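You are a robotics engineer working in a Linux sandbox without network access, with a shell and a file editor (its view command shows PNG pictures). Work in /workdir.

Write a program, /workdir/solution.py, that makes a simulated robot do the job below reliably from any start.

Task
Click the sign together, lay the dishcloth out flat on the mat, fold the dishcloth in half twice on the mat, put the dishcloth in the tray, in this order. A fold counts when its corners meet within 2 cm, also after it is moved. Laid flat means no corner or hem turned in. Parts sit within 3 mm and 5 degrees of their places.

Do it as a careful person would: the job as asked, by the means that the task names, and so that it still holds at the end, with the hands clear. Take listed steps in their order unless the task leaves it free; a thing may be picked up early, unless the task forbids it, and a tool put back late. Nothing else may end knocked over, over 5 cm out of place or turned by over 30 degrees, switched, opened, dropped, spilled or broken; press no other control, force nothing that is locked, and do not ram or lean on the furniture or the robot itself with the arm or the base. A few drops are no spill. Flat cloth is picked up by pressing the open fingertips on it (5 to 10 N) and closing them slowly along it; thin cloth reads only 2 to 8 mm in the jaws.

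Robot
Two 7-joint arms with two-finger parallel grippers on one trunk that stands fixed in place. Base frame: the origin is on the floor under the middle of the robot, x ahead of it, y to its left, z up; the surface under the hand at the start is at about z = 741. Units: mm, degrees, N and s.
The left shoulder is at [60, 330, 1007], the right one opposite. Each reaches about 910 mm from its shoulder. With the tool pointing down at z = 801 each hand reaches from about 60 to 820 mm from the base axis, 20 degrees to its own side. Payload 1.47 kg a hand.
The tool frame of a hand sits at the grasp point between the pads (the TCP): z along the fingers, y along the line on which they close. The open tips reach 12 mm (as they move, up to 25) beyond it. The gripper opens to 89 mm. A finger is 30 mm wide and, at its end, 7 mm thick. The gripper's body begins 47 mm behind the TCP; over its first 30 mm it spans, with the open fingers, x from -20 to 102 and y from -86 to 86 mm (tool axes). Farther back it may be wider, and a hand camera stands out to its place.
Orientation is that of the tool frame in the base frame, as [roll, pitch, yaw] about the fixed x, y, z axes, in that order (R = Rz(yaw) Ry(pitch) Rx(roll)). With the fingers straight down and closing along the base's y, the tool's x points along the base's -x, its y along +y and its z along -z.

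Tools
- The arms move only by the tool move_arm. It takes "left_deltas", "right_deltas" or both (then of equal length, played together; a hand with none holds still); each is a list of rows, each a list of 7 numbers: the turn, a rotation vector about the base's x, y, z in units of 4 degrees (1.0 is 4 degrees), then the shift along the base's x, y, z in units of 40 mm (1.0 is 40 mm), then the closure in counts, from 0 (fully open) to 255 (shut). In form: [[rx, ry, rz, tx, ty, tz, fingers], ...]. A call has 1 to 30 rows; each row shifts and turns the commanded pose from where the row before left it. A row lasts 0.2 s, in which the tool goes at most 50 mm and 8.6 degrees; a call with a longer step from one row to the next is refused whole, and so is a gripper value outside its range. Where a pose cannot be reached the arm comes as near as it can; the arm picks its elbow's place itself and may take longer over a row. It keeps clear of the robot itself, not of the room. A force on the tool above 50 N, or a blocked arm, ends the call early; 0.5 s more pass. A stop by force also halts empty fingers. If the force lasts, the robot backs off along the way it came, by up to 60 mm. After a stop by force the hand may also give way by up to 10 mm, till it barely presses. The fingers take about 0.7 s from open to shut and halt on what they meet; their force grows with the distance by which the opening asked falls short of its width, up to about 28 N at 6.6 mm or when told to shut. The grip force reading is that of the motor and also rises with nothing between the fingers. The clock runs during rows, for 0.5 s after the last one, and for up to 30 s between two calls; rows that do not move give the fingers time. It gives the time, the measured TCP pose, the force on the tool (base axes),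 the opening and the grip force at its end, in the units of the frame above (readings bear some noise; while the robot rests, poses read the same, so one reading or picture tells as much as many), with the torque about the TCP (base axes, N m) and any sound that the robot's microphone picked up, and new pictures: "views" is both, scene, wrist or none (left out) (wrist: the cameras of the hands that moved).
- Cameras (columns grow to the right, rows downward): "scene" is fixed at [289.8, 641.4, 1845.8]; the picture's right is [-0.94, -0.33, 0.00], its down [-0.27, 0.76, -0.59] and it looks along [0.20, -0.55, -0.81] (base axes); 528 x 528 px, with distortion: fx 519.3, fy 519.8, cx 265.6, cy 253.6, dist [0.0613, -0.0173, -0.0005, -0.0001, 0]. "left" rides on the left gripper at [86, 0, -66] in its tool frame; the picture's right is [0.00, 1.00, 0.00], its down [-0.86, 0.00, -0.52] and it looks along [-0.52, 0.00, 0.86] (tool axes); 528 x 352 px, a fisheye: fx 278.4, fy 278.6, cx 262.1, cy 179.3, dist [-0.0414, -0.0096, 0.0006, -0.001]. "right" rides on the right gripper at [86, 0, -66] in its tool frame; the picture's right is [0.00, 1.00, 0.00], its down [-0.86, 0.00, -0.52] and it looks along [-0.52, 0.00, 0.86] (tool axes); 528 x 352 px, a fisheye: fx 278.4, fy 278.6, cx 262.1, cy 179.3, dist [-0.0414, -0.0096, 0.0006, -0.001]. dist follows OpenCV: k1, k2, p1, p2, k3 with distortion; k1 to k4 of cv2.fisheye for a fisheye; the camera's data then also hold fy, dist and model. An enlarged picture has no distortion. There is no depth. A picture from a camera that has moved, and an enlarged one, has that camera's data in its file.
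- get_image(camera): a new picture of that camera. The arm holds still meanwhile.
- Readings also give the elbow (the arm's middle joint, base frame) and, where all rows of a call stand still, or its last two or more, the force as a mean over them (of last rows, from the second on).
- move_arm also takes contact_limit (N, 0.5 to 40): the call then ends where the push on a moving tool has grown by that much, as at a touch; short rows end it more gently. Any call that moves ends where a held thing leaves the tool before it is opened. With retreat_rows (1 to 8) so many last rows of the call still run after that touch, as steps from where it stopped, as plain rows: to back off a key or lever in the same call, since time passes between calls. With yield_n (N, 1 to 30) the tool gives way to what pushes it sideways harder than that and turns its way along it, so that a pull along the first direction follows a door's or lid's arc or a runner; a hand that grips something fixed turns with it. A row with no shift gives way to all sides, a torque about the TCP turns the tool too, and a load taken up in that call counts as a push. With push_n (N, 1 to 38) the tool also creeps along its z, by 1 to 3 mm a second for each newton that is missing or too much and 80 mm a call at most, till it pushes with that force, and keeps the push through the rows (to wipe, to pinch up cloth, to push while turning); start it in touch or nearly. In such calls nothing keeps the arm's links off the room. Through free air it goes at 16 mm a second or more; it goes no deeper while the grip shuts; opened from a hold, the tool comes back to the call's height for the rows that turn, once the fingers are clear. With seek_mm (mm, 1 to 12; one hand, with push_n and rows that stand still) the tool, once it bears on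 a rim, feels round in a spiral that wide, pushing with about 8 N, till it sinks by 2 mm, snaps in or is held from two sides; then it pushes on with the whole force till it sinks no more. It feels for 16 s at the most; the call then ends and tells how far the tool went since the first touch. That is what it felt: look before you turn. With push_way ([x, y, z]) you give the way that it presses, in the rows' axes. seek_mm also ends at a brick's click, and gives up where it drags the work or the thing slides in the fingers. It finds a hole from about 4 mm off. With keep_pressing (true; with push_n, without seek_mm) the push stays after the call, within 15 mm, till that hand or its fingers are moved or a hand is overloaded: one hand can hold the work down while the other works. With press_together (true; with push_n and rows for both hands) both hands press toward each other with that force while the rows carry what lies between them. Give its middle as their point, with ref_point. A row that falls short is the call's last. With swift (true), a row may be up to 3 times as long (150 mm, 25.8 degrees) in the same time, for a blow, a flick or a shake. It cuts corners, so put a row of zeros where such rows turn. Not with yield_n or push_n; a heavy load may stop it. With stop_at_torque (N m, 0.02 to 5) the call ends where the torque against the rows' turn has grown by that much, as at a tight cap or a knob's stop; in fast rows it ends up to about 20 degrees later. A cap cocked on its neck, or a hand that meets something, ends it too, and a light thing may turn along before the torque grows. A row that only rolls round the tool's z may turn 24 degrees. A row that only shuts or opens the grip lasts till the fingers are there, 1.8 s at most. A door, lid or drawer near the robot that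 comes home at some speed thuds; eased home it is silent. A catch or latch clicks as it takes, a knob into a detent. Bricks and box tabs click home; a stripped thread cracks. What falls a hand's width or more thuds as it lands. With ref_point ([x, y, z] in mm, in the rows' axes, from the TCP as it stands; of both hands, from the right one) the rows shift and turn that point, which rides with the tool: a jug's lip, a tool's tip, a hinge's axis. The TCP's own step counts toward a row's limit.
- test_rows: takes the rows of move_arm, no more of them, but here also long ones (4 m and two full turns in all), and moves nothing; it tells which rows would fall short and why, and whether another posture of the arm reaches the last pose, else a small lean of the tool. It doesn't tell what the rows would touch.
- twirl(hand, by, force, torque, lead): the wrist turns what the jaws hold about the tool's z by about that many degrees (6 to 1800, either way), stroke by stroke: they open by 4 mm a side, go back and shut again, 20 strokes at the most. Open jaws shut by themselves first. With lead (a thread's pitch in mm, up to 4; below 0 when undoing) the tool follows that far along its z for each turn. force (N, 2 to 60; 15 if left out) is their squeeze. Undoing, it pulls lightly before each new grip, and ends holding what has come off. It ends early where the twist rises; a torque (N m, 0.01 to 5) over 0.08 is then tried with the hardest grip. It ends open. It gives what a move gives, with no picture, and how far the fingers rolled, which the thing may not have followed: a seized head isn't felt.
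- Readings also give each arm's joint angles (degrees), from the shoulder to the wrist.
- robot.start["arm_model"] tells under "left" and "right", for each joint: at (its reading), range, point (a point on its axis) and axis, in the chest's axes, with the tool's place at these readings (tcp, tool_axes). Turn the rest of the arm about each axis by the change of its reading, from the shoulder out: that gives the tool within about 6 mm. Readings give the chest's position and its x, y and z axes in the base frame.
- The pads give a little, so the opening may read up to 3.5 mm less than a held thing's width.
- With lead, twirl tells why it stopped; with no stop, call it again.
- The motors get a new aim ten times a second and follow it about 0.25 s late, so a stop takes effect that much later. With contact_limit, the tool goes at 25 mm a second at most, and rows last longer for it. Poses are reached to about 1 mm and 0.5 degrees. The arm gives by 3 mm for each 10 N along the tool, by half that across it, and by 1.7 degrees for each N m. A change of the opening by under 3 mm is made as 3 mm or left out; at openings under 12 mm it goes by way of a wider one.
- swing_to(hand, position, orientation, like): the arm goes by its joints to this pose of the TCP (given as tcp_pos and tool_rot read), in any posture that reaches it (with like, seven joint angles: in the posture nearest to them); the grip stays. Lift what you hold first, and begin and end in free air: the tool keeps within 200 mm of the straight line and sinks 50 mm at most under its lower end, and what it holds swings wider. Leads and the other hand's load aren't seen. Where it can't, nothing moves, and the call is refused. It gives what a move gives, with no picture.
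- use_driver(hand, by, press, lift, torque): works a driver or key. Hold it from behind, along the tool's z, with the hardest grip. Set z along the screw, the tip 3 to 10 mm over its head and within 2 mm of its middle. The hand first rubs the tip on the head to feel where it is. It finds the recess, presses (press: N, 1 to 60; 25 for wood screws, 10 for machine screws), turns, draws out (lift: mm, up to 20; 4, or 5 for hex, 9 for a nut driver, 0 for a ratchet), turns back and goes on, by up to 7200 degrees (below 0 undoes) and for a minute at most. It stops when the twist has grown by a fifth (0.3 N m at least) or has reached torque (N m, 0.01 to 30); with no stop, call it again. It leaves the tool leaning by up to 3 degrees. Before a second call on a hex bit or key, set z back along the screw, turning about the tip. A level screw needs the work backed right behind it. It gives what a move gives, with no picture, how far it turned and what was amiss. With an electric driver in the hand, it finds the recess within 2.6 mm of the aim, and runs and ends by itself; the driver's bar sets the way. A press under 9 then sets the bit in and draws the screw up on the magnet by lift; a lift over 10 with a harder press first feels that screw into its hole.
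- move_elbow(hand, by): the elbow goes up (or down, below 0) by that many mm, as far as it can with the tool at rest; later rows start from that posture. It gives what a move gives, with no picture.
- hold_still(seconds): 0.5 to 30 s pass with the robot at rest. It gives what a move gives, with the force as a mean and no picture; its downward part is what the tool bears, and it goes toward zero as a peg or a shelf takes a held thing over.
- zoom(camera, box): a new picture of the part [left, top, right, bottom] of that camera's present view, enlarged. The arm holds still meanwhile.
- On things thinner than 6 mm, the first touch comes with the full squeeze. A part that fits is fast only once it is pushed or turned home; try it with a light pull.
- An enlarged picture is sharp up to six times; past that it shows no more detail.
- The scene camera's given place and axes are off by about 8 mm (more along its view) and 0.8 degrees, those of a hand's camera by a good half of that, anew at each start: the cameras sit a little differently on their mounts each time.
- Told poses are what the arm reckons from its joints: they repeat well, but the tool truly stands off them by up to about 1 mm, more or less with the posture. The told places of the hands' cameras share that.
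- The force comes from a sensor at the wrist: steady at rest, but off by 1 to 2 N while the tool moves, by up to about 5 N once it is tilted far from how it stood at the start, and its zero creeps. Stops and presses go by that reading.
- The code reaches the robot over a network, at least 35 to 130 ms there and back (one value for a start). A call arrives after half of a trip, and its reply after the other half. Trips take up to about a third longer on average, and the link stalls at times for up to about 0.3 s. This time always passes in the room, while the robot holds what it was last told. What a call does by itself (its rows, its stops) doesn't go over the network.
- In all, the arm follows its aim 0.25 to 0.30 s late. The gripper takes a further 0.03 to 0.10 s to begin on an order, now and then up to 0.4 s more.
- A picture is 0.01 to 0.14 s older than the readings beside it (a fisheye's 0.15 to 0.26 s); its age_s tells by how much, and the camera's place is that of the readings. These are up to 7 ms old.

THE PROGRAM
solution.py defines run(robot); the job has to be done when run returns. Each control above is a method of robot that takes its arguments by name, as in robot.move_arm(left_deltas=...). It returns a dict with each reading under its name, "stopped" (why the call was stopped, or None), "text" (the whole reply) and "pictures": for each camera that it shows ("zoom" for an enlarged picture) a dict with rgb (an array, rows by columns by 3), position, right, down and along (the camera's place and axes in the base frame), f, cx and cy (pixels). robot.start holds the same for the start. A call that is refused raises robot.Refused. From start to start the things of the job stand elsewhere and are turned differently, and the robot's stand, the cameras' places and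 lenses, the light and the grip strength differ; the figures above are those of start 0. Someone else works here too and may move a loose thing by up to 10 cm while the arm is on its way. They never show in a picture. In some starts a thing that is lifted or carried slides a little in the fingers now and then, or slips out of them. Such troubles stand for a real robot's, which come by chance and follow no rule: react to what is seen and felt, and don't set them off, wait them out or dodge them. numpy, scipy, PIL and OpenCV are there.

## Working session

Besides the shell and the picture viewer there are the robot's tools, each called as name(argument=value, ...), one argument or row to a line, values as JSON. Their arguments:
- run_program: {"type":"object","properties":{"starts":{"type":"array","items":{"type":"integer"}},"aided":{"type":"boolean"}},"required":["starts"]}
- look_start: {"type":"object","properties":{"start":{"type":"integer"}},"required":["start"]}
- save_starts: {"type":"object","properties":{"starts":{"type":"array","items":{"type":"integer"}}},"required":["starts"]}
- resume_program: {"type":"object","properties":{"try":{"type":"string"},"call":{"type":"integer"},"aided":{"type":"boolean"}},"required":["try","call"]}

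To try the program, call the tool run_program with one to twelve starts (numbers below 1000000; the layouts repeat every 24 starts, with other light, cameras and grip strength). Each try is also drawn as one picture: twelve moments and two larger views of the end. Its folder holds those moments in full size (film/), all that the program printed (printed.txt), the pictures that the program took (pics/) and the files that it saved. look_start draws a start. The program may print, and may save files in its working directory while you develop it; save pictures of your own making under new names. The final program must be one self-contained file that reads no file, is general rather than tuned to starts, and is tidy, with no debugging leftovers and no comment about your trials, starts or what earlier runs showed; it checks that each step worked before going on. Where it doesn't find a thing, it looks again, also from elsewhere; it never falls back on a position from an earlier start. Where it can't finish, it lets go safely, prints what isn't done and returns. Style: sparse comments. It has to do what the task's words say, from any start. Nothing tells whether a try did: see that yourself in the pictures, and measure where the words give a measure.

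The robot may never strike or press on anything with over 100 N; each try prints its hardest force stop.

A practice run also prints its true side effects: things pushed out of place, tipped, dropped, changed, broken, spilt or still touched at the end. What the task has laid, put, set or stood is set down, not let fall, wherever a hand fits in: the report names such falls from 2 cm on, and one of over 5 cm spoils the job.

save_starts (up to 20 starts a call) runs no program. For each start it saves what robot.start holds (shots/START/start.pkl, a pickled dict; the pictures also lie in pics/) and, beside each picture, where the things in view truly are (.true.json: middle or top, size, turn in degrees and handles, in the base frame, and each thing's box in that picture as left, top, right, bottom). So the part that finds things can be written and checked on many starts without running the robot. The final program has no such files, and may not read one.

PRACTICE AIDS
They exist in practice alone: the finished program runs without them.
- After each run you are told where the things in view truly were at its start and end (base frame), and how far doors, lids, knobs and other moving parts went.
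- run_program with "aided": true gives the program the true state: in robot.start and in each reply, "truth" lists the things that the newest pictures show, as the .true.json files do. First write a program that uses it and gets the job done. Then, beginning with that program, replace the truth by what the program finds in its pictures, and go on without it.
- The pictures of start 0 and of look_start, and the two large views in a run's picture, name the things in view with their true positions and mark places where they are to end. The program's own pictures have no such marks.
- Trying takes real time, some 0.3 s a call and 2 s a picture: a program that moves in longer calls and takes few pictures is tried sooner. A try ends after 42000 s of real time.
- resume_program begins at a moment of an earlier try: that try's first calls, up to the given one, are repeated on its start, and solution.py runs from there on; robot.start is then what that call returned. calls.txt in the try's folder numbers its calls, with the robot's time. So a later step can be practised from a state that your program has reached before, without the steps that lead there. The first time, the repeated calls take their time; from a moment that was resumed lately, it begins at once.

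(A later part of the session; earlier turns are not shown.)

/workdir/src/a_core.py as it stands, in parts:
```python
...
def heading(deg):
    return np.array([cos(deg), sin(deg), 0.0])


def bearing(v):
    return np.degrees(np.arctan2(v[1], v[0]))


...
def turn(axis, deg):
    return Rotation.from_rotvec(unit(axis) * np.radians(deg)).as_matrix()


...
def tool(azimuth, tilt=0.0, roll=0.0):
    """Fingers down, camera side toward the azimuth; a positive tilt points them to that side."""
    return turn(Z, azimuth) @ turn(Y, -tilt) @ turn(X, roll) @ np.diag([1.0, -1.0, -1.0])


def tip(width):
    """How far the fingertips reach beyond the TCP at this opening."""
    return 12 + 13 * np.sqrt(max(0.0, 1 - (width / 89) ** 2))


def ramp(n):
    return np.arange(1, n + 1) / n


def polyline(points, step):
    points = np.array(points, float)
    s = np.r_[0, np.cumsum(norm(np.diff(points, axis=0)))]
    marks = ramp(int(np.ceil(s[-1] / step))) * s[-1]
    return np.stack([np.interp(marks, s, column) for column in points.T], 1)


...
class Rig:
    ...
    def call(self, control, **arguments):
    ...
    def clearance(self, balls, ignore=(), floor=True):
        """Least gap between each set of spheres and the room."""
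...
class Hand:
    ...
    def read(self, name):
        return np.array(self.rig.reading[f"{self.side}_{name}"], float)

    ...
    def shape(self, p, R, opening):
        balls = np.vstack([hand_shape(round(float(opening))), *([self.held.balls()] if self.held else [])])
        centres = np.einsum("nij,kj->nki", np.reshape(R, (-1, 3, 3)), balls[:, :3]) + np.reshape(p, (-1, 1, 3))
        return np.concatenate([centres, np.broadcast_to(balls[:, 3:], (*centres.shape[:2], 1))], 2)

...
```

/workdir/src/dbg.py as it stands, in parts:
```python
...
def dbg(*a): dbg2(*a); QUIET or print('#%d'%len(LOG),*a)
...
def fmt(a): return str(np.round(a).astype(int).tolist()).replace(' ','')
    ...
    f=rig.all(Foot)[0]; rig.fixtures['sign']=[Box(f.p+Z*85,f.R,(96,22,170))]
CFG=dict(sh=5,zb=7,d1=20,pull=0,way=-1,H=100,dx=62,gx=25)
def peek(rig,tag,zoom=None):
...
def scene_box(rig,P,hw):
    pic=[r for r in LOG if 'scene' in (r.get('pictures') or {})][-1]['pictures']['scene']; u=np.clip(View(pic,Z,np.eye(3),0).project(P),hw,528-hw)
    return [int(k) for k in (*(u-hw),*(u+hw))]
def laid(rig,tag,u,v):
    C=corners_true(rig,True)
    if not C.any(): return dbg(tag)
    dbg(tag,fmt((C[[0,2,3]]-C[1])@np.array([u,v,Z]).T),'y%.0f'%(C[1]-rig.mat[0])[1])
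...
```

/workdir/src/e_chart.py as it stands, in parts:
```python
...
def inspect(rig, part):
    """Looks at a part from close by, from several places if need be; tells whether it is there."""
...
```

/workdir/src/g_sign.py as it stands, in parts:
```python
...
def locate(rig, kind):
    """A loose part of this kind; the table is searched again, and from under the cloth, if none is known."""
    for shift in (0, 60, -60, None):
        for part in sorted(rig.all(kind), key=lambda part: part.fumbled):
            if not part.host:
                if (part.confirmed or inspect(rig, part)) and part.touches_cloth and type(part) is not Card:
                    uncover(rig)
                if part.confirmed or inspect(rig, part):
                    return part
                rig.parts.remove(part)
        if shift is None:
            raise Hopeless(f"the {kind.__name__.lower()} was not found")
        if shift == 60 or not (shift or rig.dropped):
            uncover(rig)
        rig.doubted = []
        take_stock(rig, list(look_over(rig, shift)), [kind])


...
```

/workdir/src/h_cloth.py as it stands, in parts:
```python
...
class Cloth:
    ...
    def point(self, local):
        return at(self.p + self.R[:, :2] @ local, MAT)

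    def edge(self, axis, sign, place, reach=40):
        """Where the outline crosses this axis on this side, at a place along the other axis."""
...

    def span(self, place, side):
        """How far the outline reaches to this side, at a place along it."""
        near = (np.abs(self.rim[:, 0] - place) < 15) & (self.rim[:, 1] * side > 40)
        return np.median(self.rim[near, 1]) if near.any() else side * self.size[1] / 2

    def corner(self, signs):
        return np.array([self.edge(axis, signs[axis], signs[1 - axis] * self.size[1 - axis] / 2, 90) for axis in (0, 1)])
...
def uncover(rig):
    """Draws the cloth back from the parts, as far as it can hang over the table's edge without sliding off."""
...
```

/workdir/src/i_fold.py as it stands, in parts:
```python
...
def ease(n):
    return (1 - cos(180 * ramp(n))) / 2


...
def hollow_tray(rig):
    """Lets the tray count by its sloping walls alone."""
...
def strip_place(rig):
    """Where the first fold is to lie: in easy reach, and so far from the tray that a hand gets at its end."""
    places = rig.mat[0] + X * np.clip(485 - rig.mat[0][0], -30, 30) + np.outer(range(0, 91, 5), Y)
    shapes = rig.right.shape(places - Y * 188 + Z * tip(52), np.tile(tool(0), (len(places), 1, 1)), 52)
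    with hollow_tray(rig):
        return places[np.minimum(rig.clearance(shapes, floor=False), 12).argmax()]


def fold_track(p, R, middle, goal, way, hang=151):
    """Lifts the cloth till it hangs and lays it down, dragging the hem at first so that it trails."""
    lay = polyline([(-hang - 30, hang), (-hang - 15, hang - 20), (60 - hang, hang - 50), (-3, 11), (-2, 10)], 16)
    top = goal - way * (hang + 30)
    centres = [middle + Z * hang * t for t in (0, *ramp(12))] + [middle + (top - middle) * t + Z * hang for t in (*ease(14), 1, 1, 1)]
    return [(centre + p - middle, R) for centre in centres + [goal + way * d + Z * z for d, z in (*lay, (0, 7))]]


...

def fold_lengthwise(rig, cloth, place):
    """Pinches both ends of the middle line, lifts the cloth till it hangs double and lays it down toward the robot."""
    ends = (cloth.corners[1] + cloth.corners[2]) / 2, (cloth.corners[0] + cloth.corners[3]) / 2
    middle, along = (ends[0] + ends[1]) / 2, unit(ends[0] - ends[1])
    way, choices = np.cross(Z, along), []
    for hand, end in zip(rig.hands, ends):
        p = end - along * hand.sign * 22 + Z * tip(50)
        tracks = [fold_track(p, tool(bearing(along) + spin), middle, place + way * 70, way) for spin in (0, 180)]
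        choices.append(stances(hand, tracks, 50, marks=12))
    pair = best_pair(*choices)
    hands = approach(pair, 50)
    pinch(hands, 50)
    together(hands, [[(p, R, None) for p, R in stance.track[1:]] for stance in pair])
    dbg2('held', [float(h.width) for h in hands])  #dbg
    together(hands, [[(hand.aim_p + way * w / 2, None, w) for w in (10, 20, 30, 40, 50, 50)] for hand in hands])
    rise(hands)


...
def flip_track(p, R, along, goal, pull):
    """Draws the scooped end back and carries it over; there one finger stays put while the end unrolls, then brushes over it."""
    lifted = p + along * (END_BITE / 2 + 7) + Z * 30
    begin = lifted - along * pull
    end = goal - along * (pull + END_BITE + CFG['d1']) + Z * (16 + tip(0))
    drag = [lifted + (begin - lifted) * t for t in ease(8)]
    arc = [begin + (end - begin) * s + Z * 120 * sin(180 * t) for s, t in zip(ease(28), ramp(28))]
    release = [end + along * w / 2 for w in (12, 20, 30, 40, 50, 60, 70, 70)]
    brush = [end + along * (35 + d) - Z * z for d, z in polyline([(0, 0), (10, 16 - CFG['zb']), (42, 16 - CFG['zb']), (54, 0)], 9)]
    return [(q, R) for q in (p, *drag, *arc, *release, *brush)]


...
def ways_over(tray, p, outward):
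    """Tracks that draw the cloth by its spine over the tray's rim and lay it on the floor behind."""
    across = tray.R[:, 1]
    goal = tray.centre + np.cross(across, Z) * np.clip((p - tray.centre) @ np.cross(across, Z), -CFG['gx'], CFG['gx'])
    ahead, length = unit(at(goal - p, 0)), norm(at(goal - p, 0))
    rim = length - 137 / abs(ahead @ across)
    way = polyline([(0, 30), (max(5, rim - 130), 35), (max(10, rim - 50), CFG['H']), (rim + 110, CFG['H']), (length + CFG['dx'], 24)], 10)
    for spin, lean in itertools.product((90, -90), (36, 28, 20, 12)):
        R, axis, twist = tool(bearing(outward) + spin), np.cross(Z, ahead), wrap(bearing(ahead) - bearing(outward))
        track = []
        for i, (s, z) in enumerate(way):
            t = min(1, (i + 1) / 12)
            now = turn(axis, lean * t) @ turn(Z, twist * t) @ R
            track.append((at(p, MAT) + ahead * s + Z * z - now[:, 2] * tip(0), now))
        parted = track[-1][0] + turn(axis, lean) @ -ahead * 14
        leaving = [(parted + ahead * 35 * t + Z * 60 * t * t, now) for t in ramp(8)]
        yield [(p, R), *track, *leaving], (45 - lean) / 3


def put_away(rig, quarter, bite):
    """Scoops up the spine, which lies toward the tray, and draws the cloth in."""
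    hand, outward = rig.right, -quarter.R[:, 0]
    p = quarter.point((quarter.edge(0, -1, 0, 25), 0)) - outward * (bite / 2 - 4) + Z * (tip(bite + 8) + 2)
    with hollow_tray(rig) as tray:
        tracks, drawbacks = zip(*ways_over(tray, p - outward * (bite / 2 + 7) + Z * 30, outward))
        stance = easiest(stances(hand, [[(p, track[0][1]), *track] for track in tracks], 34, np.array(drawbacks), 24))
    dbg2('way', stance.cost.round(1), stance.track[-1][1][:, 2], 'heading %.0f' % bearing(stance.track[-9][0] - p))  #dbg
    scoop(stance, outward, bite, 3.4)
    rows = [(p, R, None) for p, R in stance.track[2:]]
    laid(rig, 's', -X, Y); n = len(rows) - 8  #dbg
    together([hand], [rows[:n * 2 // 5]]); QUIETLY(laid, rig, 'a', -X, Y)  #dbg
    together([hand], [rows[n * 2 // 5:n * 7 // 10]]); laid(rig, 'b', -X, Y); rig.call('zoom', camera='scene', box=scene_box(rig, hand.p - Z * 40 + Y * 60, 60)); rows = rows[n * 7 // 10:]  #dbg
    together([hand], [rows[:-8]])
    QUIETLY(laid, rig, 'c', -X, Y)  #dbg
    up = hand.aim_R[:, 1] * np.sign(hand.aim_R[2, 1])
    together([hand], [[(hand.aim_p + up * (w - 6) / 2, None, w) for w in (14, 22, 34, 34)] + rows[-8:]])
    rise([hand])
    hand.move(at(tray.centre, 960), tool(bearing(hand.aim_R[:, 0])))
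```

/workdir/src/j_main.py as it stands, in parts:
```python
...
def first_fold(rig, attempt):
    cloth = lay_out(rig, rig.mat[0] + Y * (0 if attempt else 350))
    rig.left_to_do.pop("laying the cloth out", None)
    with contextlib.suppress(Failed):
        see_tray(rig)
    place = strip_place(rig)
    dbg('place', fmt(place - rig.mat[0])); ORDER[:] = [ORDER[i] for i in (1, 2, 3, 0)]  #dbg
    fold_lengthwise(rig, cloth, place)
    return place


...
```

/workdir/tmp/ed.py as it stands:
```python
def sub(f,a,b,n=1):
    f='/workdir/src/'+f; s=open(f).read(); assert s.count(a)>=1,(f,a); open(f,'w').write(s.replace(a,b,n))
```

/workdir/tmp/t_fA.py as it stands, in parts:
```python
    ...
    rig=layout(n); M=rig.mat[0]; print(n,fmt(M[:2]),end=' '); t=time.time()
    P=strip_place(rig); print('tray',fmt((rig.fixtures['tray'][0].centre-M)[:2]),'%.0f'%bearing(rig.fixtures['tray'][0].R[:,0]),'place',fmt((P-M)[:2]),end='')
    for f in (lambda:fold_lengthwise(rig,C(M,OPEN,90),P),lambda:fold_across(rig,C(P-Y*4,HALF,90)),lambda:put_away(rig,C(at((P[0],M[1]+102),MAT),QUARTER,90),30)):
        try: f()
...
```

```bash
cd /workdir; ls runs | tail -40 | tr '\n' ' '; for d in runs/12[78]_start*; do echo "== $d"; grep -E " (strip|top|down|open|quarter|scoop|s|a|b|c|tray|place) " $d/log.txt | grep -v "open m" | sed 's/^#[0-9]* //' | tr '\n' ';' | cut -c1-900; echo; done | head -70
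```

```text
125_start78 125_start79 125_start80 125_start82 126_start72 126_start73 126_start74 126_start75 126_start76 126_start77 126_start78 126_start79 126_start80 126_start82 126_start83 127_start72 127_start73 127_start74 127_start75 127_start76 127_start77 127_start78 127_start79 127_start80 127_start82 127_start83 128_start84 128_start85 128_start86 128_start87 128_start88 128_start89 128_start90 128_start91 128_start92 128_start93 128_start94 128_start95 129_start85 130_start85 == runs/127_start72
open [[-174,560,0],[-217,297,-67],[102,150,1],[201,413,0]];open [[128,-203,1],[-154,-201,1],[-143,199,1],[135,195,1]];strip [[51,208,1],[51,213,2],[48,-187,3],[44,-195,2]];strip m0.93 a0.99 yaw 90 B-T left,right [0,-5] [4,-8];scoop 8.5 6.5;top [[0,-5,-1],[12,-226,137],[11,-220,130]] y208;down [[0,-5,-2],[1,-74,12],[2,-72,7]] y206;open [[0,-4,-2],[-4,-1,3],[-2,-10,16]] y205;quarter [[51,203,1],[51,208,3],[56,206,3],[50,213,11]];quarter m0.95 a1.01 yaw 90 [[0,-5,-2],[-5,-2,0],[1,5,8]] SPREAD 14;scoop 4.1 3.7;a 13.0;b 12.0 3.7;c 15.0;tray [[102,-342,4],[99,-337,5],[100,-340,7],[105,-343,17]];tray m0.93 a0.99 yaw 102 [[-2,-6,-1],[0,-3,2],[-5,-7,12]] SPREAD 15;

== runs/127_start73
open [[-216,494,-5],[-219,212,-3],[182,202,0],[186,477,0]];open [[136,-197,1],[-145,-194,1],[-131,208,1],[147,203,1]];strip [[56,225,1],[55,233,2],[44,-169,3],[40,-176,2]];strip m0.94 a0.99 yaw 88 B-T left,right [-1,-8] [4,-7];scoop 6.5 5.9;top [[0,-8,-1],[11,-225,137],[16,-224,129]] y226;down [[-1,-8,0],[-11,-73,10],[-4,-78,6]] y225;open [[-1,-8,-1],[-4,-6,3],[-1,-11,13]] y225;quarter [[52,220,1],[51,228,2],[57,221,4],[55,221,6]];quarter m0.96 a1.01 yaw 90 [[-1,-8,-1],[-6,-7,2],[-4,-7,4]] SPREAD 9;scoop 4.0 3.7;a 24.0;b 34.0 3.7;c 35.0;tray [[86,-295,4],[87,-294,6],[92,-305,7],[104,-324,9]];tray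 m0.93 a0.99 yaw 90 [[1,-1,-2],[-5,-11,1],[-17,-30,3]] SPREAD 35;

== runs/127_start74
open [[-219,497,-30],[-216,219,-51],[142,190,1],[163,461,0]];open [[133,-186,1],[-147,-189,1],[-146,212,1],[131,214,1]];strip [[49,272,0],[47,277,1],[51,-124,3],[47,-130,2]];strip m0.93 a0.97 yaw 90 B-T left,right [-2,-5] [4,-6];scoop 6.0 5.5;top [[-1,-5,-1],[10,-228,136],[10,-226,131]] y271;down [[-2,-5,-1],[-7,-74,12],[-6,-73,7]] y268;open [[-2,-5,-1],[-8,-3,0],[-6,-9,17]] y269;quarter [[43,271,0],[41,276,1],[51,273,2],[46,277,12]];quarter m0.93 a0.98 yaw 94 [[-2,-5,-1],[-10,-4,1],[-5,1,11]] SPREAD 14;scoop 3.9 3.9;a 15.0;b 11.0 3.9;c 12.0;tray [[137,-245,7],[132,-240,15],[140,-246,12],[140,-247,18]];tray m0.91 a0.97 yaw 105 [[-4,-6,-8],[-6,-8,-3],[-6,-9,3]] SPREAD 12;

== runs/127_start75
open [[-222,491,-39],[-223,210,-16],[174,233,0],[153,514,0]];open [[129,-188,1],[-152,-185,1],[-142,217,1],[136,213,1]];strip [[82,242,0],[82,246,1],[77,-155,3],[72,-161,2]];strip m0.93 a0.98 yaw 88 B-T left,right [0,-4] [5,-6];scoop 7.9 6.3;top [[-1,-5,-1],[9,-224,152],[7,-215,136]] y244;down [[0,-5,-1],[-1,-75,24],[-2,-66,12]] y241;open [[0,-5,-2],[-3,-6,2],[-1,-23,20]] y241;quarter [[81,236,0],[81,242,2],[85,235,4],[82,225,18]];quarter m0.95 a0.99 yaw 90 [[0,-6,-2],[-4,-7,2],[-1,-17,16]] SPREAD 23;scoop 4.3 4.3;a 31.0;b 32.0 4.3;c 31.0;tray [[119,-287,21],[116,-286,24],[122,-298,14],[133,-312,22]];tray m0.94 a1.01 yaw 100 [[-3,-2,-3],[-4,-13,-10],[-12,-29,-2]] SPREAD 31;

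== runs/127_start76
open [[-189,620,0],[-215,352,-70],[109,225,1],[193,493,0]];open [[119,-207,1],[-161,-172,1],[-138,196,1],[141,187,1]];open [[-139,-198,1],[-139,196,1],[140,196,1],[139,-197,1]];strip [[80,212,1],[78,213,2],[82,-185,3],[78,-191,3]];strip m0.93 a0.99 yaw 90 B-T left,right [-2,-1] [4,-6];scoop 7.6 6.9;top [[-2,-1,-1],[4,-227,141],[8,-224,131]] y210;down [[-2,-1,-1],[-7,-74,14],[-3,-75,5]] y207;open [[-2,-1,-1],[-2,-4,2],[2,-9,14]] y207;quarter [[80,208,1],[78,209,2],[81,205,3],[75,211,12]];quarter m0.95 a1.01 yaw 92 [[-2,-1,-1],[-3,-4,1],[3,2,10]] SPREAD 12;scoop 6.9 4.3;a 12.0;b 9.0 4.3;c 16.0;tray [[88,-333,8],[86,-333,9],[92,-345,8],[95,-343,17]];tray m0.94 a1.00 yaw 88 [[-2,0,-1],[-7,-12,-1],[-9,-10,8]] SPREAD 16;

== runs/127_start77
open [[-219,454,-66],[-213,180,-3],[182,261,0],[121,536,0]];open [[133,-204,1],[-148,-204,1],[-144,198,1],[136,199,1]];strip [[-16,205,1],[-20,209,3],[-22,-194,2],[-23,-192,1]];strip m0.94 a0.99 yaw 90 B-T left,right [4,-4] [-1,2];scoop 6.5 5.1;top [[4,-2,-2],[-1,-221,145],[1,-224,139]] y204;down [[4,-2,-2],[-3,-76,15],[2,-81,10]] y207;open [[4,-2,-2],[-4,-68,18],[3,-84,9]] y207;quarter [[-15,205,1],[-19,207,3],[-17,225,9],[-5,209,17]];quarter m0.98 a1.03 yaw 90 [[4,-2,-2],[2,18,6],[14,2,14]] SPREAD 22;scoop 8.8 4.1;a 23.0;b 21.0 4.1;c 23.0;tray [[33,-349,4],[31,-348,6],[34,-334,21],[35,-349,12]];tray m0.93 a0.98 yaw 92 [[2,-1,-2],[4,14,15],[4,-1,6]] SPREAD 23;

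== runs/127_start78
open [[-199,499,0],[-227,221,-32],[153,151,1],[198,429,0]];open [[130,-205,1],[-151,-200,1],[-140,201,1],[140,197,1]];strip [[84,206,1],[83,212,2],[76,-190,3],[71,-197,2]];strip m0.95 a1.00 yaw 88 B-T left,right [-1,-6] [5,-7];scoop 8.8 6.9;top [[-1,-6,-1],[6,-205,139],[7,-200,129]] y202;down [[-1,-6,-1],[2,-56,15],[2,-50,7]] y197;open [[-1,-6,-1],[-1,-5,8],[2,-21,21]] y199;quarter [[85,215,1],[83,221,2],[85,217,10],[82,210,21]];quarter m0.97 a1.00 yaw 92 [[-2,-6,-1],[-2,-4,8],[1,-11,19]] SPREAD 22;scoop 8.0 5.2;a 28.0;b 19.0 4.1;c 30.0;tray [[88,-348,4],[87,-345,6],[90,-359,11],[95,-369,23]];tray m0.94 a1.00 yaw 90 [[-1,-3,-2],[-3,-14,5],[-8,-24,17]] SPREAD 30;

== runs/127_start79
open [[-178,590,0],[-217,324,-62],[112,189,1],[202,455,0]];open [[136,-196,1],[-145,-197,1],[-143,203,1],[135,203,1]];strip [[-17,235,1],[-20,245,3],[-23,-158,2],[-22,-156,1]];strip m0.94 a0.98 yaw 90 B-T left,right [3,-10] [1,2];scoop 6.9 4.8;top [[4,-7,-2],[0,-217,138],[2,-219,133]] y237;down [[4,-8,-2],[-2,-79,14],[-2,-77,7]] y242;open [[4,-7,-2],[-4,-70,23],[-3,-74,20]] y244;quarter [[-16,276,0],[-20,283,2],[-20,298,7],[-7,286,15]];quarter m0.96 a0.99 yaw 90 [[4,-7,-2],[0,15,5],[13,3,13]] SPREAD 23;scoop 13.2 10.8;a 26.0;b 27.0 10.8;c 31.0;tray [[27,-281,5],[29,-274,14],[33,-265,29],[20,-288,12]];tray m0.93 a1.00 yaw 84 [[-1,-7,-9],[3,9,15],[-7,-15,-2]] SPREAD 31;

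== runs/127_start80
open [[-167,524,0],[-218,263,-64],[105,119,1],[193,345,0]];open [[134,-198,1],[-147,-200,1],[-141,195,1],[127,201,1]];open [[-144,-204,1],[-141,194,1],[137,196,1],[137,-201,1]];strip [[79,208,1],[80,212,3],[80,-188,3],[76,-194,2]];strip m0.93 a0.99 yaw 90 B-T left,right [1,-4] [4,-6];scoop 7.6 6.4;top [[1,-4,-2],[6,-216,135],[10,-214,126]] y203;down [[1,-4,-2],[-6,-62,17],[-2,-60,5]] y200;open [[2,-5,-2],[-6,5,1],[-1,-1,16]] y201;quarter [[80,199,1],[81,204,2],[89,210,4],[79,220,10]];quarter m0.96 a1.03 yaw 90 [[1,-5,-1],[-8,6,2],[2,16,8]] SPREAD 23;scoop 14.0 13.6;a 18.0;b 14.0 13.6;c 14.0;tray [[102,-325,4],[100,-321,6],[111,-325,6],[108,-321,15]];tray m0.91 a0.97 yaw 96 [[-2,-4,-2],[-11,-5,0],[-8,-1,9]] SPREAD 13;

== runs/127_start82
open [[-223,479,-43],[-216,201,-5],[183,246,0],[147,525,0]];open [[131,-205,1],[-149,-201,1],[-140,201,1],[138,197,1]];strip [[51,207,1],[51,211,2],[47,-190,3],[44,-196,2]];strip m0.95 a1.00 yaw 90 B-T left,right [0,-4] [3,-6];scoop 7.2 6.0;top [[0,-4,-1],[11,-226,140],[10,-219,132]] y206;down [[0,-4,-1],[0,-74,16],[0,-69,9]] y205;open [[0,-4,-2],[-3,-1,4],[-2,-11,16]] y205;quarter [[50,202,1],[50,206,3],[55,205,3],[50,212,12]];quarter m0.96 a1.01 yaw 90 [[0,-4,-2],[-5,-1,0],[0,6,9]] SPREAD 15;scoop 13.5 13.2;a 14.0;b 13.0 13.2;c 15.0;tray [[117,-321,4],[114,-316,13],[122,-320,11],[123,-319,18]];tray m0.92 a0.97 yaw 102 [[-2,-6,-9],[-7,-6,-2],[-8,-5,5]] SPREAD 15;

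== runs/127_start83
open [[-207,599,-1],[-215,327,-68],[116,224,1],[183,497,0]];open [[137,-203,1],[-145,-205,1],[-141,194,1],[140,191,1]];strip [[80,219,1],[80,221,3],[80,-177,3],[76,-184,2]];strip m0.93 a0.98 yaw 90 B-T left,right [0,-2] [4,-7];scoop 3.1 3.1;top [[-1,-2,-2],[24,-213,120],[5,-204,135]] y211;down [[0,-2,-2],[24,-75,10],[3,-69,14]] y211;open [[0,-2,-2],[3,21,5],[-5,-14,17]] y211;quarter [[78,216,1],[78,218,3],[79,239,0],[80,228,13]];quarter m0.96 a1.02 yaw 94 [[0,-2,-2],[-2,21,-3],[-3,10,10]] SPREAD 23;scoop 12.1 11.2;a 20.0;b 20.0 11.2;c 70.0;tray [[160,-318,4],[158,-316,7],[171,-363,31],[175,-383,14]];tray m0.88 a0.96 yaw 95 [[-2,-2,-3],[-9,-48,24],[-11,-68,7]] SPREAD 69;

== runs/128_start84

== runs/128_start85
open [[-210,326,-134],[-205,594,-53],[126,472,0],[45,206,1]];open [[-210,326,-134],[-205,594,-53],[126,472,0],[45,206,1]];open [[-210,326,-134],[-205,594,-53],[126,472,0],[45,206,1]];

== runs/128_start86
open [[-207,311,-154],[-204,571,-44],[118,408,0],[12,152,1]];open [[91,-204,1],[-185,-150,0],[-93,236,1],[146,191,1]];open [[-143,-195,1],[-116,206,1],[103,199,1],[138,-199,1]];open [[-143,-198,1],[-140,202,1],[128,205,1],[138,-193,1]];place [-30,0,0];strip [[13,198,1],[15,203,2],[22,-197,3],[18,-202,2]];strip m0.92 a0.98 yaw 90 B-T left,right [2,-5] [4,-5];scoop 8.1 6.5;top 0 [[2,-5,-1],[5,-228,144],[9,-227,131]] y199;down [[2,-5,-1],[-3,-80,18],[2,-82,6]] y199;open [[2,-5,-2],[1,1,1],[3,-5,16]] y199;quarter [[7,194,1],[10,199,3],[8,200,4],[6,197,13]];quarter m0.93 a0.99 yaw 96 [[4,-5,-2],[2,1,1],[4,-2,10]] SPREAD 12;scoop 4.0 3.7;s [[2,-5,-2],[2,1,1],[-4,-10,11]] y203;a [[1,-6,-1],[1,-1,2],[-10,-13,11]] y-22;b [[1,-5,-1],[1,-1,3],[-14,-11,3]] y-204;c [[2,-1,-6],[-1,-3,-2],[-24,-11,-15]] y-331;tray [[80,-332,23],[82,-331,29],[83,-334,27],[106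,-341,14]];tray m0.92 a1.00 yaw 107 [[2,0,-6]

== runs/128_start87
open [[-206,452,0],[-93,194,1],[277,351,0],[164,608,0]];open [[133,-202,1],[-147,-201,1],[-138,201,1],[142,198,1]];place [30,0,0];strip [[82,198,1],[83,203,3],[74,-198,3],[71,-205,2]];strip m0.95 a1.00 yaw 88 B-T left,right [1,-5] [3,-7];scoop 6.1 5.8;top 0 [[1,-4,-2],[15,-225,132],[19,-223,124]] y193;down [[2,-4,-1],[-3,-69,16],[3,-71,7]] y191;open [[1,-5,-1],[-4,4,2],[1,0,14]] y191;quarter [[80,216,1],[82,221,2],[86,224,4],[82,223,12]];quarter m0.95 a1.00 yaw 90 [[2,-5,-1],[-4,3,2],[0,2,10]] SPREAD 13;scoop 3.8 3.8;s [[1,-5,-1],[-4,1,2],[-3,-2,10]] y225;a [[1,-5,-1],[-4,0,2],[-2,-3,10]] y-10;b [[2,-5,-1],[-4,-3,1],[-2,-4,6]] y-209;c [[-3,-5,-7],[-3,-4,-3],[-1,-3,0]] y-339;tray [[93,-344,22],[90,-339,29],[93,-343,26],[91,-342,29]];tray m0.91 a0.97 yaw 90 [[-3,-5,-7],[-3,-4,-3],[-1,-3,0]] SPREAD 9;

== runs/128_start88

== runs/128_start89
open [[-210,483,-52],[-212,204,-67],[129,176,1],[144,457,0]];open [[123,-205,1],[-157,-197,1],[-141,201,1],[136,197,1]];place [30,0,0];strip [[86,197,1],[85,202,3],[73,-199,3],[68,-206,2]];strip m0.94 a1.00 yaw 88 B-T left,right [-1,-5] [5,-7];scoop 5.9 5.6;top 1 [[0,-6,-2],[14,-220,136],[22,-219,127]] y192;down [[0,-5,-2],[-3,-63,12],[5,-67,5]] y189;open [[1,-5,-2],[-1,4,1],[5,1,11]] y189;quarter [[85,213,1],[85,219,3],[86,222,5],[80,220,13]];quarter m0.95 a0.99 yaw 90 [[0,-6,-2],[-1,3,2],[5,1,10]] SPREAD 15;scoop 4.0 3.7;s [[-1,-6,-2],[-2,2,1],[1,-2,8]] y224;a [[-1,-5,-2],[-2,0,1],[1,-4,9]] y-9;b [[-1,-5,-2],[1,-4,1],[0,-9,3]] y-189;c [[-2,0,-4],[2,-2,0],[-2,-4,-2]] y-315;tray [[77,-315,24],[75,-315,28],[73,-317,28],[77,-318,26]];tray m0.91 a0.96 yaw 95 [[-2,0,-4],[2,-2,0],[-2,-3,-2]] SPREAD 6;

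== runs/128_start90
open [[-223,522,-45],[-224,242,-15],[172,276,0],[145,556,0]];open [[124,-204,1],[-158,-197,1],[-138,206,1],[140,195,1]];place [-7,0,0];strip [[53,195,1],[51,201,1],[35,-200,3],[30,-208,2]];strip m0.94 a1.00 yaw 87 B-T left,right [-2,-6] [5,-8];scoop 7.6 6.4;top 0 [[-2,-7,0],[19,-229,138],[26,-227,127]] y195;down [[-2,-7,0],[-1,-70,16],[5,-71,7]] y192;open [[-2,-7,0],[-4,-4,2],[2,-6,14]] y193;quarter [[55,216,1],[53,223,1],[56,219,3],[50,218,15]];quarter m0.96 a1.00 yaw 90 [[-2,-7,0],[-3,-4,2],[3,-5,14]] SPREAD 15;scoop 3.6 3.6;s [[-2,-7,0],[-3,-4,2],[-1,-8,14]] y231;a [[-3,-6,0],[-4,-3,2],[-2,-8,14]] y0;b [[-3,-7,0],[-3,-4,2],[-3,-7,13]] y-196;c [[-2,-1,-5],[-5,-2,-3],[-9,-5,-4]] y-324;tray [[77,-325,22],[75,-324,27],[80,-326,25],[84,-328,23]];tray m0.91 a0.96 yaw 100 [[-2,-1,-5],[-5,-3,-2],[-8,-6,-4]] SPREAD 11;

== runs/128_start91
open [[-233,512,-33],[-194,236,0],[202,311,0],[146,587,0]];open [[131,-188,1],[-149,-188,1],[-138,215,1],[140,212,1]];place [-7,55,0];strip [[47,250,0],[46,258,1],[38,-142,3],[33,-152,2]];strip m0.93 a0.98 yaw 88 B-T left,right [-1,-8] [5,-10];scoop 6.5 6.1;top 48 [[-1,-7,-1],[17,-246,137],[25,-245,127]] y218;down [[-1,-7,-1],[-3,-95,13],[12,-105,5]] y219;open [[-2,-7,-1],[-2,-17,8],[2,-17,16]] y220;quarter [[34,224,1],[33,231,2],[36,214,5],[34,217,12]];quarter m0.97 a1.02 yaw 92 [[-1,-7,-1],[-2,-17,3],[0,-14,10]] SPREAD 18;scoop 6.5 4.2;s [[-1,-7,-1],[-3,-22,3],[-9,-27,9]] y236;a [[-3,-7,-1],[-4,-23,3],[-11,-28,9]] y30;b [[-2,-7,-1],[-5,-25,3],[-18,-32,1]] y-134;c [[-4,-3,-5],[-7,-13,-16],[-19,-18,-21]] y-252;tray [[74,-255,32],[70,-252,37],[77,-265,21],[88,-269,16]];tray m0.94 a1.02 yaw 100 [[-3,-4,-5],[-5,-14,-16],[-15,-20,-21]] SPREAD 32;

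== runs/128_start92

== runs/128_start93

== runs/128_start94
open [[-215,513,-10],[-219,235,-55],[134,166,1],[179,443,0]];open [[125,-206,1],[-155,-198,1],[-140,202,1],[140,195,1]];place [30,0,0];strip [[86,198,1],[85,204,2],[75,-198,3],[70,-204,2]];strip m0.94 a1.00 yaw 88 B-T left,right [-1,-6] [5,-6];scoop 8.6 6.2;top 3 [[0,-6,-1],[15,-224,137],[18,-221,126]] y195;down [[0,-6,-1],[1,-67,20],[5,-68,8]] y192;open [[0,-6,-1],[1,-1,2],[6,-6,16]] y193;quarter [[86,211,1],[86,217,2],[85,216,4],[80,216,14]];quarter m0.96 a1.00 yaw 90 [[0,-6,-1],[1,-1,2],[6,-1,12]] SPREAD 15;scoop 5.5 3.9;s [[0,-6,-1],[1,0,2],[3,-4,13]] y222;a [[-1,-5,-1],[1,-5,2],[2,-8,13]] y3;b [[0,-6,-1],[2,-7,2],[3,-9,10]] y-182;c [[-2,-1,-5],[2,-4,-4],[1,-5,-3]] y-310;tray [[120,-311,27],[118,-310,32],[116,-314,28],[117,-315,29]];tray m0.91 a0.96 yaw 98 [[-2,-1,-5],[3,-4,-4],[2,-5,-3]] SPREAD 6;

== runs/128_start95
open [[316,381,0],[37,418,0],[278,187,13],[181,57,48]];open [[181,57,48],[37,418,0],[316,381,0],[181,57,48]];open [[181,57,48],[37,418,0],[316,381,0],[181,57,48]];
```

```bash
cd /workdir; cat pk.sh; rm -f tmp/a.png; ./pk.sh 3 1500 "-3:" "*_zoom.png" runs/128_start86 runs/128_start87 runs/128_start91
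```

```text
#!/bin/bash
# pk.sh cols glob... : last matching picture(s) of each run
cd /workdir; rm -f tmp/a.png; python3 - "$@" <<'P'
import sys,glob,cv2,numpy as np
exec(open('tmp/lib.py').read().split('def save')[1].split('def closeups')[0].join(['def save','']))
cols,W,sl,pat=int(sys.argv[1]),int(sys.argv[2]),sys.argv[3],sys.argv[4]; ims=[]
for d in sys.argv[5:]:
    for f in eval('sorted(glob.glob(d+"/pics/"+pat))[%s]'%sl):
        im=np.uint8(255*(cv2.imread(f)[...,::-1]/255)**.8).copy(); cv2.putText(im,d.split('start')[-1]+' '+f.split('/')[-1][:-4],(5,22),0,.7,(255,0,255),2); ims.append(im)
save('a.png',ims,cols,W)
P
```

View /workdir/tmp/a.png

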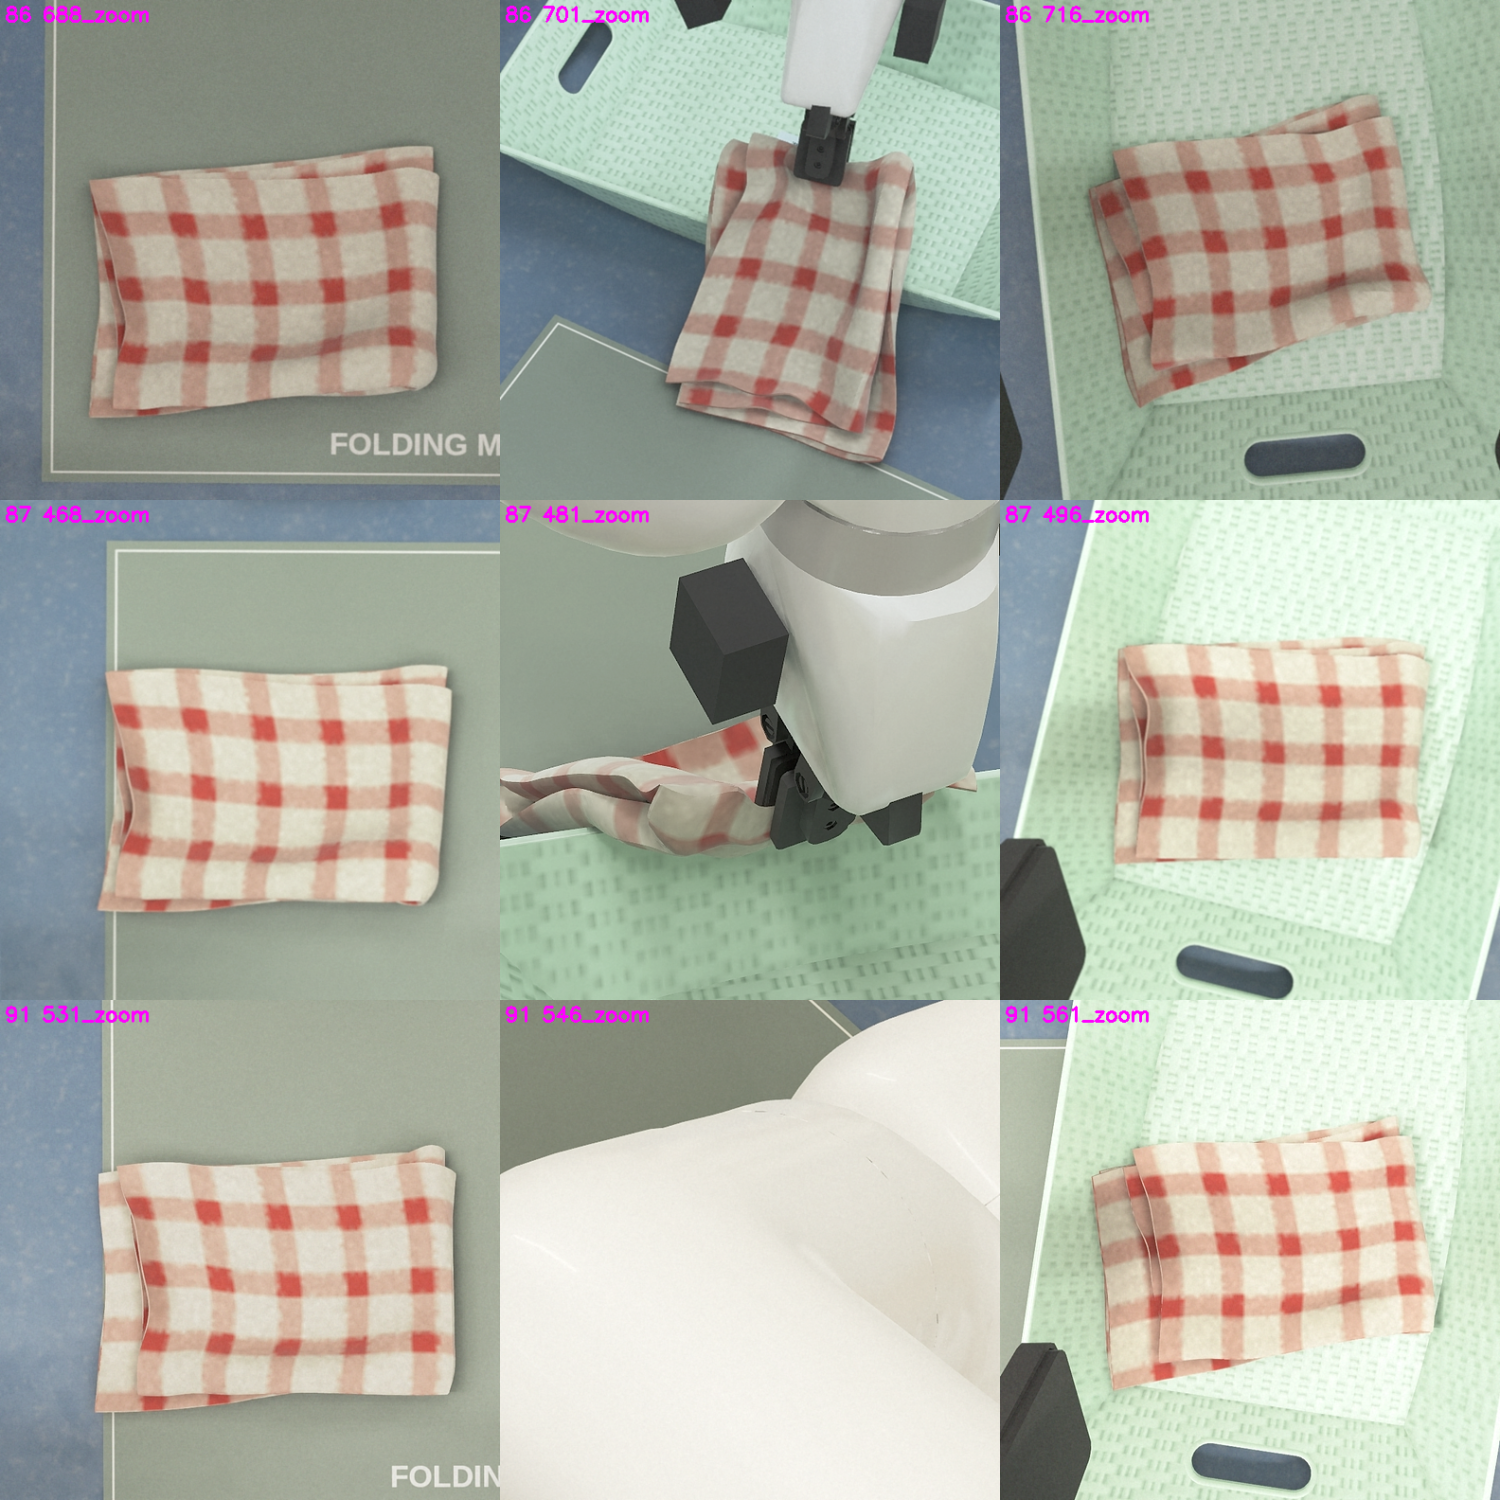

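```bash
cd /workdir; cat dev/e69.py; cat dev/cfgs.txt; cat > tmp/e1.py <<'P'
exec(open('/workdir/tmp/ed.py').read())
sub('i_fold.py','''    """Where the first fold is to lie: in easy reach, and so far from the tray that a hand gets at its end."""
    places = rig.mat[0] + X * np.clip(485 - rig.mat[0][0], -30, 30) + np.outer(range(0, 91, 5), Y)
    shapes = rig.right.shape(places - Y * 188 + Z * tip(52), np.tile(tool(0), (len(places), 1, 1)), 52)
    with hollow_tray(rig):
        return places[np.minimum(rig.clearance(shapes, floor=False), 12).argmax()]


def fold_track(p, R, middle, goal, way, hang=151):
    """Lifts the cloth till it hangs and lays it down, dragging the hem at first so that it trails."""
    lay = polyline([(-hang - 30, hang), (-hang - 15, hang - 20), (60 - hang, hang - 50), (-3, 11), (-2, 10)], 16)
    top = goal - way * (hang + 30)
    centres = [middle + Z * hang * t for t in (0, *ramp(12))] + [middle + (top - middle) * t + Z * hang for t in (*ease(14), 1, 1, 1)]
    return [(centre + p - middle, R) for centre in centres + [goal + way * d + Z * z for d, z in (*lay, (0, 7))]]
''','''    """Place and direction for the first fold: in easy reach, pointing at the tray, and so far from it that a hand gets at its end."""
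    first = rig.mat[0] + X * np.clip(CFG['px'] - rig.mat[0][0], -30, 30)
    yaw = np.clip(bearing(first - X * 22 - tray_goal(rig.fixtures["tray"][0], first)), 90 - CFG['al'], 90 + CFG['al'])
    places = first + np.outer(range(0, 91, 5), Y)
    shapes = rig.right.shape(places - heading(yaw) * 188 + Z * tip(52), np.tile(tool(yaw - 90), (len(places), 1, 1)), 52)
    with hollow_tray(rig):
        return places[np.minimum(rig.clearance(shapes, floor=False), 12).argmax()], yaw


def tray_goal(tray, p):
    """The point on the tray's long axis, near its middle, that is best reached from p."""
    return tray.centre + tray.R[:, 0] * np.clip((p - tray.centre) @ tray.R[:, 0], -CFG['gx'], CFG['gx'])


def fold_track(p, R, middle, goal, way, twist, hang=151):
    """Lifts the cloth till it hangs and lays it down, dragging the hem at first so that it trails."""
    lay = polyline([(-hang - 30, hang), (-hang - 15, hang - 20), (60 - hang, hang - 50), (-3, 11), (-2, 10)], 16)
    top = goal - way * (hang + 30)
    centres = ([(middle + Z * hang * t, 0) for t in (0, *ramp(12))]
               + [(middle + (top - middle) * t + Z * hang, t) for t in (*ease(14), 1, 1, 1)]
               + [(goal + way * d + Z * z, 1) for d, z in (*lay, (0, 7))])
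    return [(centre + turn(Z, twist * t) @ (p - middle), turn(Z, twist * t) @ R) for centre, t in centres]
''')
sub('i_fold.py','def fold_lengthwise(rig, cloth, place):','def fold_lengthwise(rig, cloth, place, yaw):')
sub('i_fold.py','way, choices = np.cross(Z, along), []','way, choices = heading(yaw + 90), []')
sub('i_fold.py','middle, place + way * 70, way) for spin','middle, place + way * 70, way, yaw - bearing(along)) for spin')
sub('i_fold.py','begin = lifted - along * pull\n','begin = lifted - along * (pull + min(21, 3 * pull))\n')
sub('i_fold.py','''    goal = tray.centre + np.cross(across, Z) * np.clip((p - tray.centre) @ np.cross(across, Z), -CFG['gx'], CFG['gx'])
''','''    goal = tray_goal(tray, p)
''')
sub('i_fold.py',"(length + CFG['dx'], 24)], 10)","(length + CFG['dx'], 24)], CFG['v'])")
sub('i_fold.py',"t = min(1, (i + 1) / 12)","t = min(1, (i + 1) * CFG['v'] / 120)")
sub('i_fold.py',"p = quarter.point((quarter.edge(0, -1, 0, 25), 0))","p = quarter.point((quarter.edge(0, -1, CFG['so'], 25), CFG['so']))")
sub('i_fold.py',"laid(rig, 'b', -X, Y); rig.call('zoom', camera='scene', box=scene_box(rig, hand.p - Z * 40 + Y * 60, 60)); rows","laid(rig, 'b', -X, Y); rows")
sub('j_main.py','''    place = strip_place(rig)
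    dbg('place', fmt(place - rig.mat[0]));''','''    place, yaw = strip_place(rig)
    dbg('place', fmt(place - rig.mat[0]), round(yaw));''')
sub('j_main.py','fold_lengthwise(rig, cloth, place)','fold_lengthwise(rig, cloth, place, yaw)')
sub('dbg.py','CFG=dict(sh=5,zb=7,d1=20,pull=0,way=-1,H=100,dx=62,gx=25)','CFG=dict(sh=5,zb=7,d1=20,pull=0,way=-1,H=100,dx=62,gx=25,px=485,al=0,v=10,so=0)')
sub('g_sign.py','''                if (part.confirmed or inspect(rig, part)) and part.touches_cloth and type(part) is not Card:
                    uncover(rig)
                if part.confirmed or inspect(rig, part):
                    return part
''','''                if part.confirmed or inspect(rig, part):
                    if part.touches_cloth and kind is not Card:
                        uncover(rig)
                    if part.confirmed or inspect(rig, part):
                        return part
''')
sub('h_cloth.py','''    def span(self, place, side):
        """How far the outline reaches to this side, at a place along it."""
        near = (np.abs(self.rim[:, 0] - place) < 15) & (self.rim[:, 1] * side > 40)
        return np.median(self.rim[near, 1]) if near.any() else side * self.size[1] / 2

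''','')
P
python tmp/e1.py
sed -i 's/P=strip_place(rig); print/P,yw=strip_place(rig); print(round(yw),end=" "); print/; s/fold_lengthwise(rig,C(M,OPEN,90),P)/fold_lengthwise(rig,C(M,OPEN,90),P,yw)/; s/C(P-Y\*4,HALF,90)/C(P-Y*4-X*22,HALF,yw)/; s/C(at((P\[0\],M\[1\]+102),MAT),QUARTER,90)/C(P-X*22+heading(yw)*(M[1]+115-P[1]),QUARTER,yw)/' tmp/t_fA.py; python tmp/t_fA.py "al=12,gx=35,px=530"
```

```text
def run(robot):
    global QUIET; c=CFG
    rig=recall(robot); keep(rig); rig.left_to_do=collections.defaultdict(int,{"putting the cloth in the tray":0})
    line=[l for l in open('/workdir/dev/cfgs.txt') if l.startswith(('%d '%rig.layout,'* '))][0].split(' ',1)[1].strip(); print('CFG',line)
    c.update(eval('dict(%s)'%line))
    try: do_cloth(rig)
    except (Failed,Hopeless) as why: print('FAILED',why); peek(rig,'end')
* 
0 [490,-98] 101 tray [56,-444] 10 place [30,0]| [(0.1, -90), (0.3, 89)] | r 0.0 10 | r 14.3 10
1 [490,2] 92 tray [44,-392] -2 place [30,20]| [(0.2, -90), (0.2, 89)] | l 3.4 1 | r 14.7 1
2 [492,-100] 102 tray [122,-348] -2 place [30,60]| [(0.1, -90), (5.9, 89)] | r 4.4 12 | r 16.9 11
3 [440,-146] 99 tray [104,-394] -12 place [30,30]| [(0.1, -90), (0.6, 89)] | r 3.7 9 | r 13.4 9
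4 [438,-148] 90 tray [44,-432] -3 place [30,0]| [(0.1, -90), (0.3, 89)] | r 0.1 0 | r 14.7 0
5 [440,-48] 102 tray [84,-438] 10 place [30,0]| [(0.1, -90), (0.3, 89)] | r 0.1 12 | r 14.3 11
6 [440,54] 93 tray [36,-446] 0 place [30,0]| [(0.2, -90), (0.2, 89)] | l 0.1 2 | r 14.4 2
7 [390,-48] 100 tray [108,-384] -5 place [30,30]| [(0.2, -90), (0.2, 89)] | r 3.6 9 | r 14.1 9
8 [440,2] 95 tray [82,-420] 2 place [30,0]| [(0.2, -90), (0.2, 89)] | r 0.1 5 | r 14.7 5
9 [440,-148] 101 tray [120,-412] 0 place [30,0]| [(0.1, -90), (0.4, 89)] | r 2.0 10 | r 14.4 10
10 [490,-48] 98 tray [100,-422] 0 place [30,0]| [(0.1, -90), (0.3, 89)] | r 0.1 7 | r 14.6 7
11 [440,52] 101 tray [124,-416] -4 place [30,0]| [(0.2, -90), (0.2, 89)] | l 2.2 11 | r 14.0 11
12 [440,-50] 94 tray [69,-405] -4 place [30,10]| [(0.2, -90), (0.2, 89)] | r 3.3 3 | r 14.6 3
13 [390,-50] 100 tray [111,-387] 6 place [30,20]| [(0.1, -90), (0.2, 89)] | r 1.9 9 | r 14.7 9
14 [540,-50] 101 tray [89,-443] 6 place [-10,0]| [(0.2, -90), (0.3, 89)] | r 0.1 10 | r 14.3 10
15 [440,0] 92 tray [56,-449] -13 place [30,0]| [(0.2, -90), (0.2, 89)] | r 0.1 1 | r 13.6 1
16 [490,-100] 100 tray [119,-424] -9 place [30,0]| [(0.1, -90), (0.3, 89)] | r 2.6 10 | r 13.4 10
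17 [440,0] 92 tray [55,-425] -9 place [30,0]| [(0.2, -90), (0.2, 89)] | r 1.9 1 | r 14.4 1
18 [490,50] 95 tray [71,-436] 2 place [30,0]| [(0.2, -90), (0.2, 89)] | l 0.1 4 | r 14.7 4
19 [490,50] 93 tray [61,-371] -9 place [30,45]| [(0.2, -90), (2.8, 89)] | l 4.8 2 | r 14.3 2
20 [440,-50] 95 tray [82,-432] -3 place [30,0]| [(0.1, -90), (0.2, 89)] | r 0.1 5 | r 14.6 5
21 [440,-50] 99 tray [114,-439] -1 place [30,0]| [(0.1, -90), (0.3, 89)] | r 0.1 9 | r 14.0 9
22 [440,0] 98 tray [100,-423] -8 place [30,0]| [(0.2, -90), (0.2, 89)] | r 2.5 7 | r 13.9 7
23 [490,-50] 91 tray [47,-436] -13 place [30,0]| [(0.2, -90), (0.2, 89)] | r 0.1 0 | r 14.1 0
```

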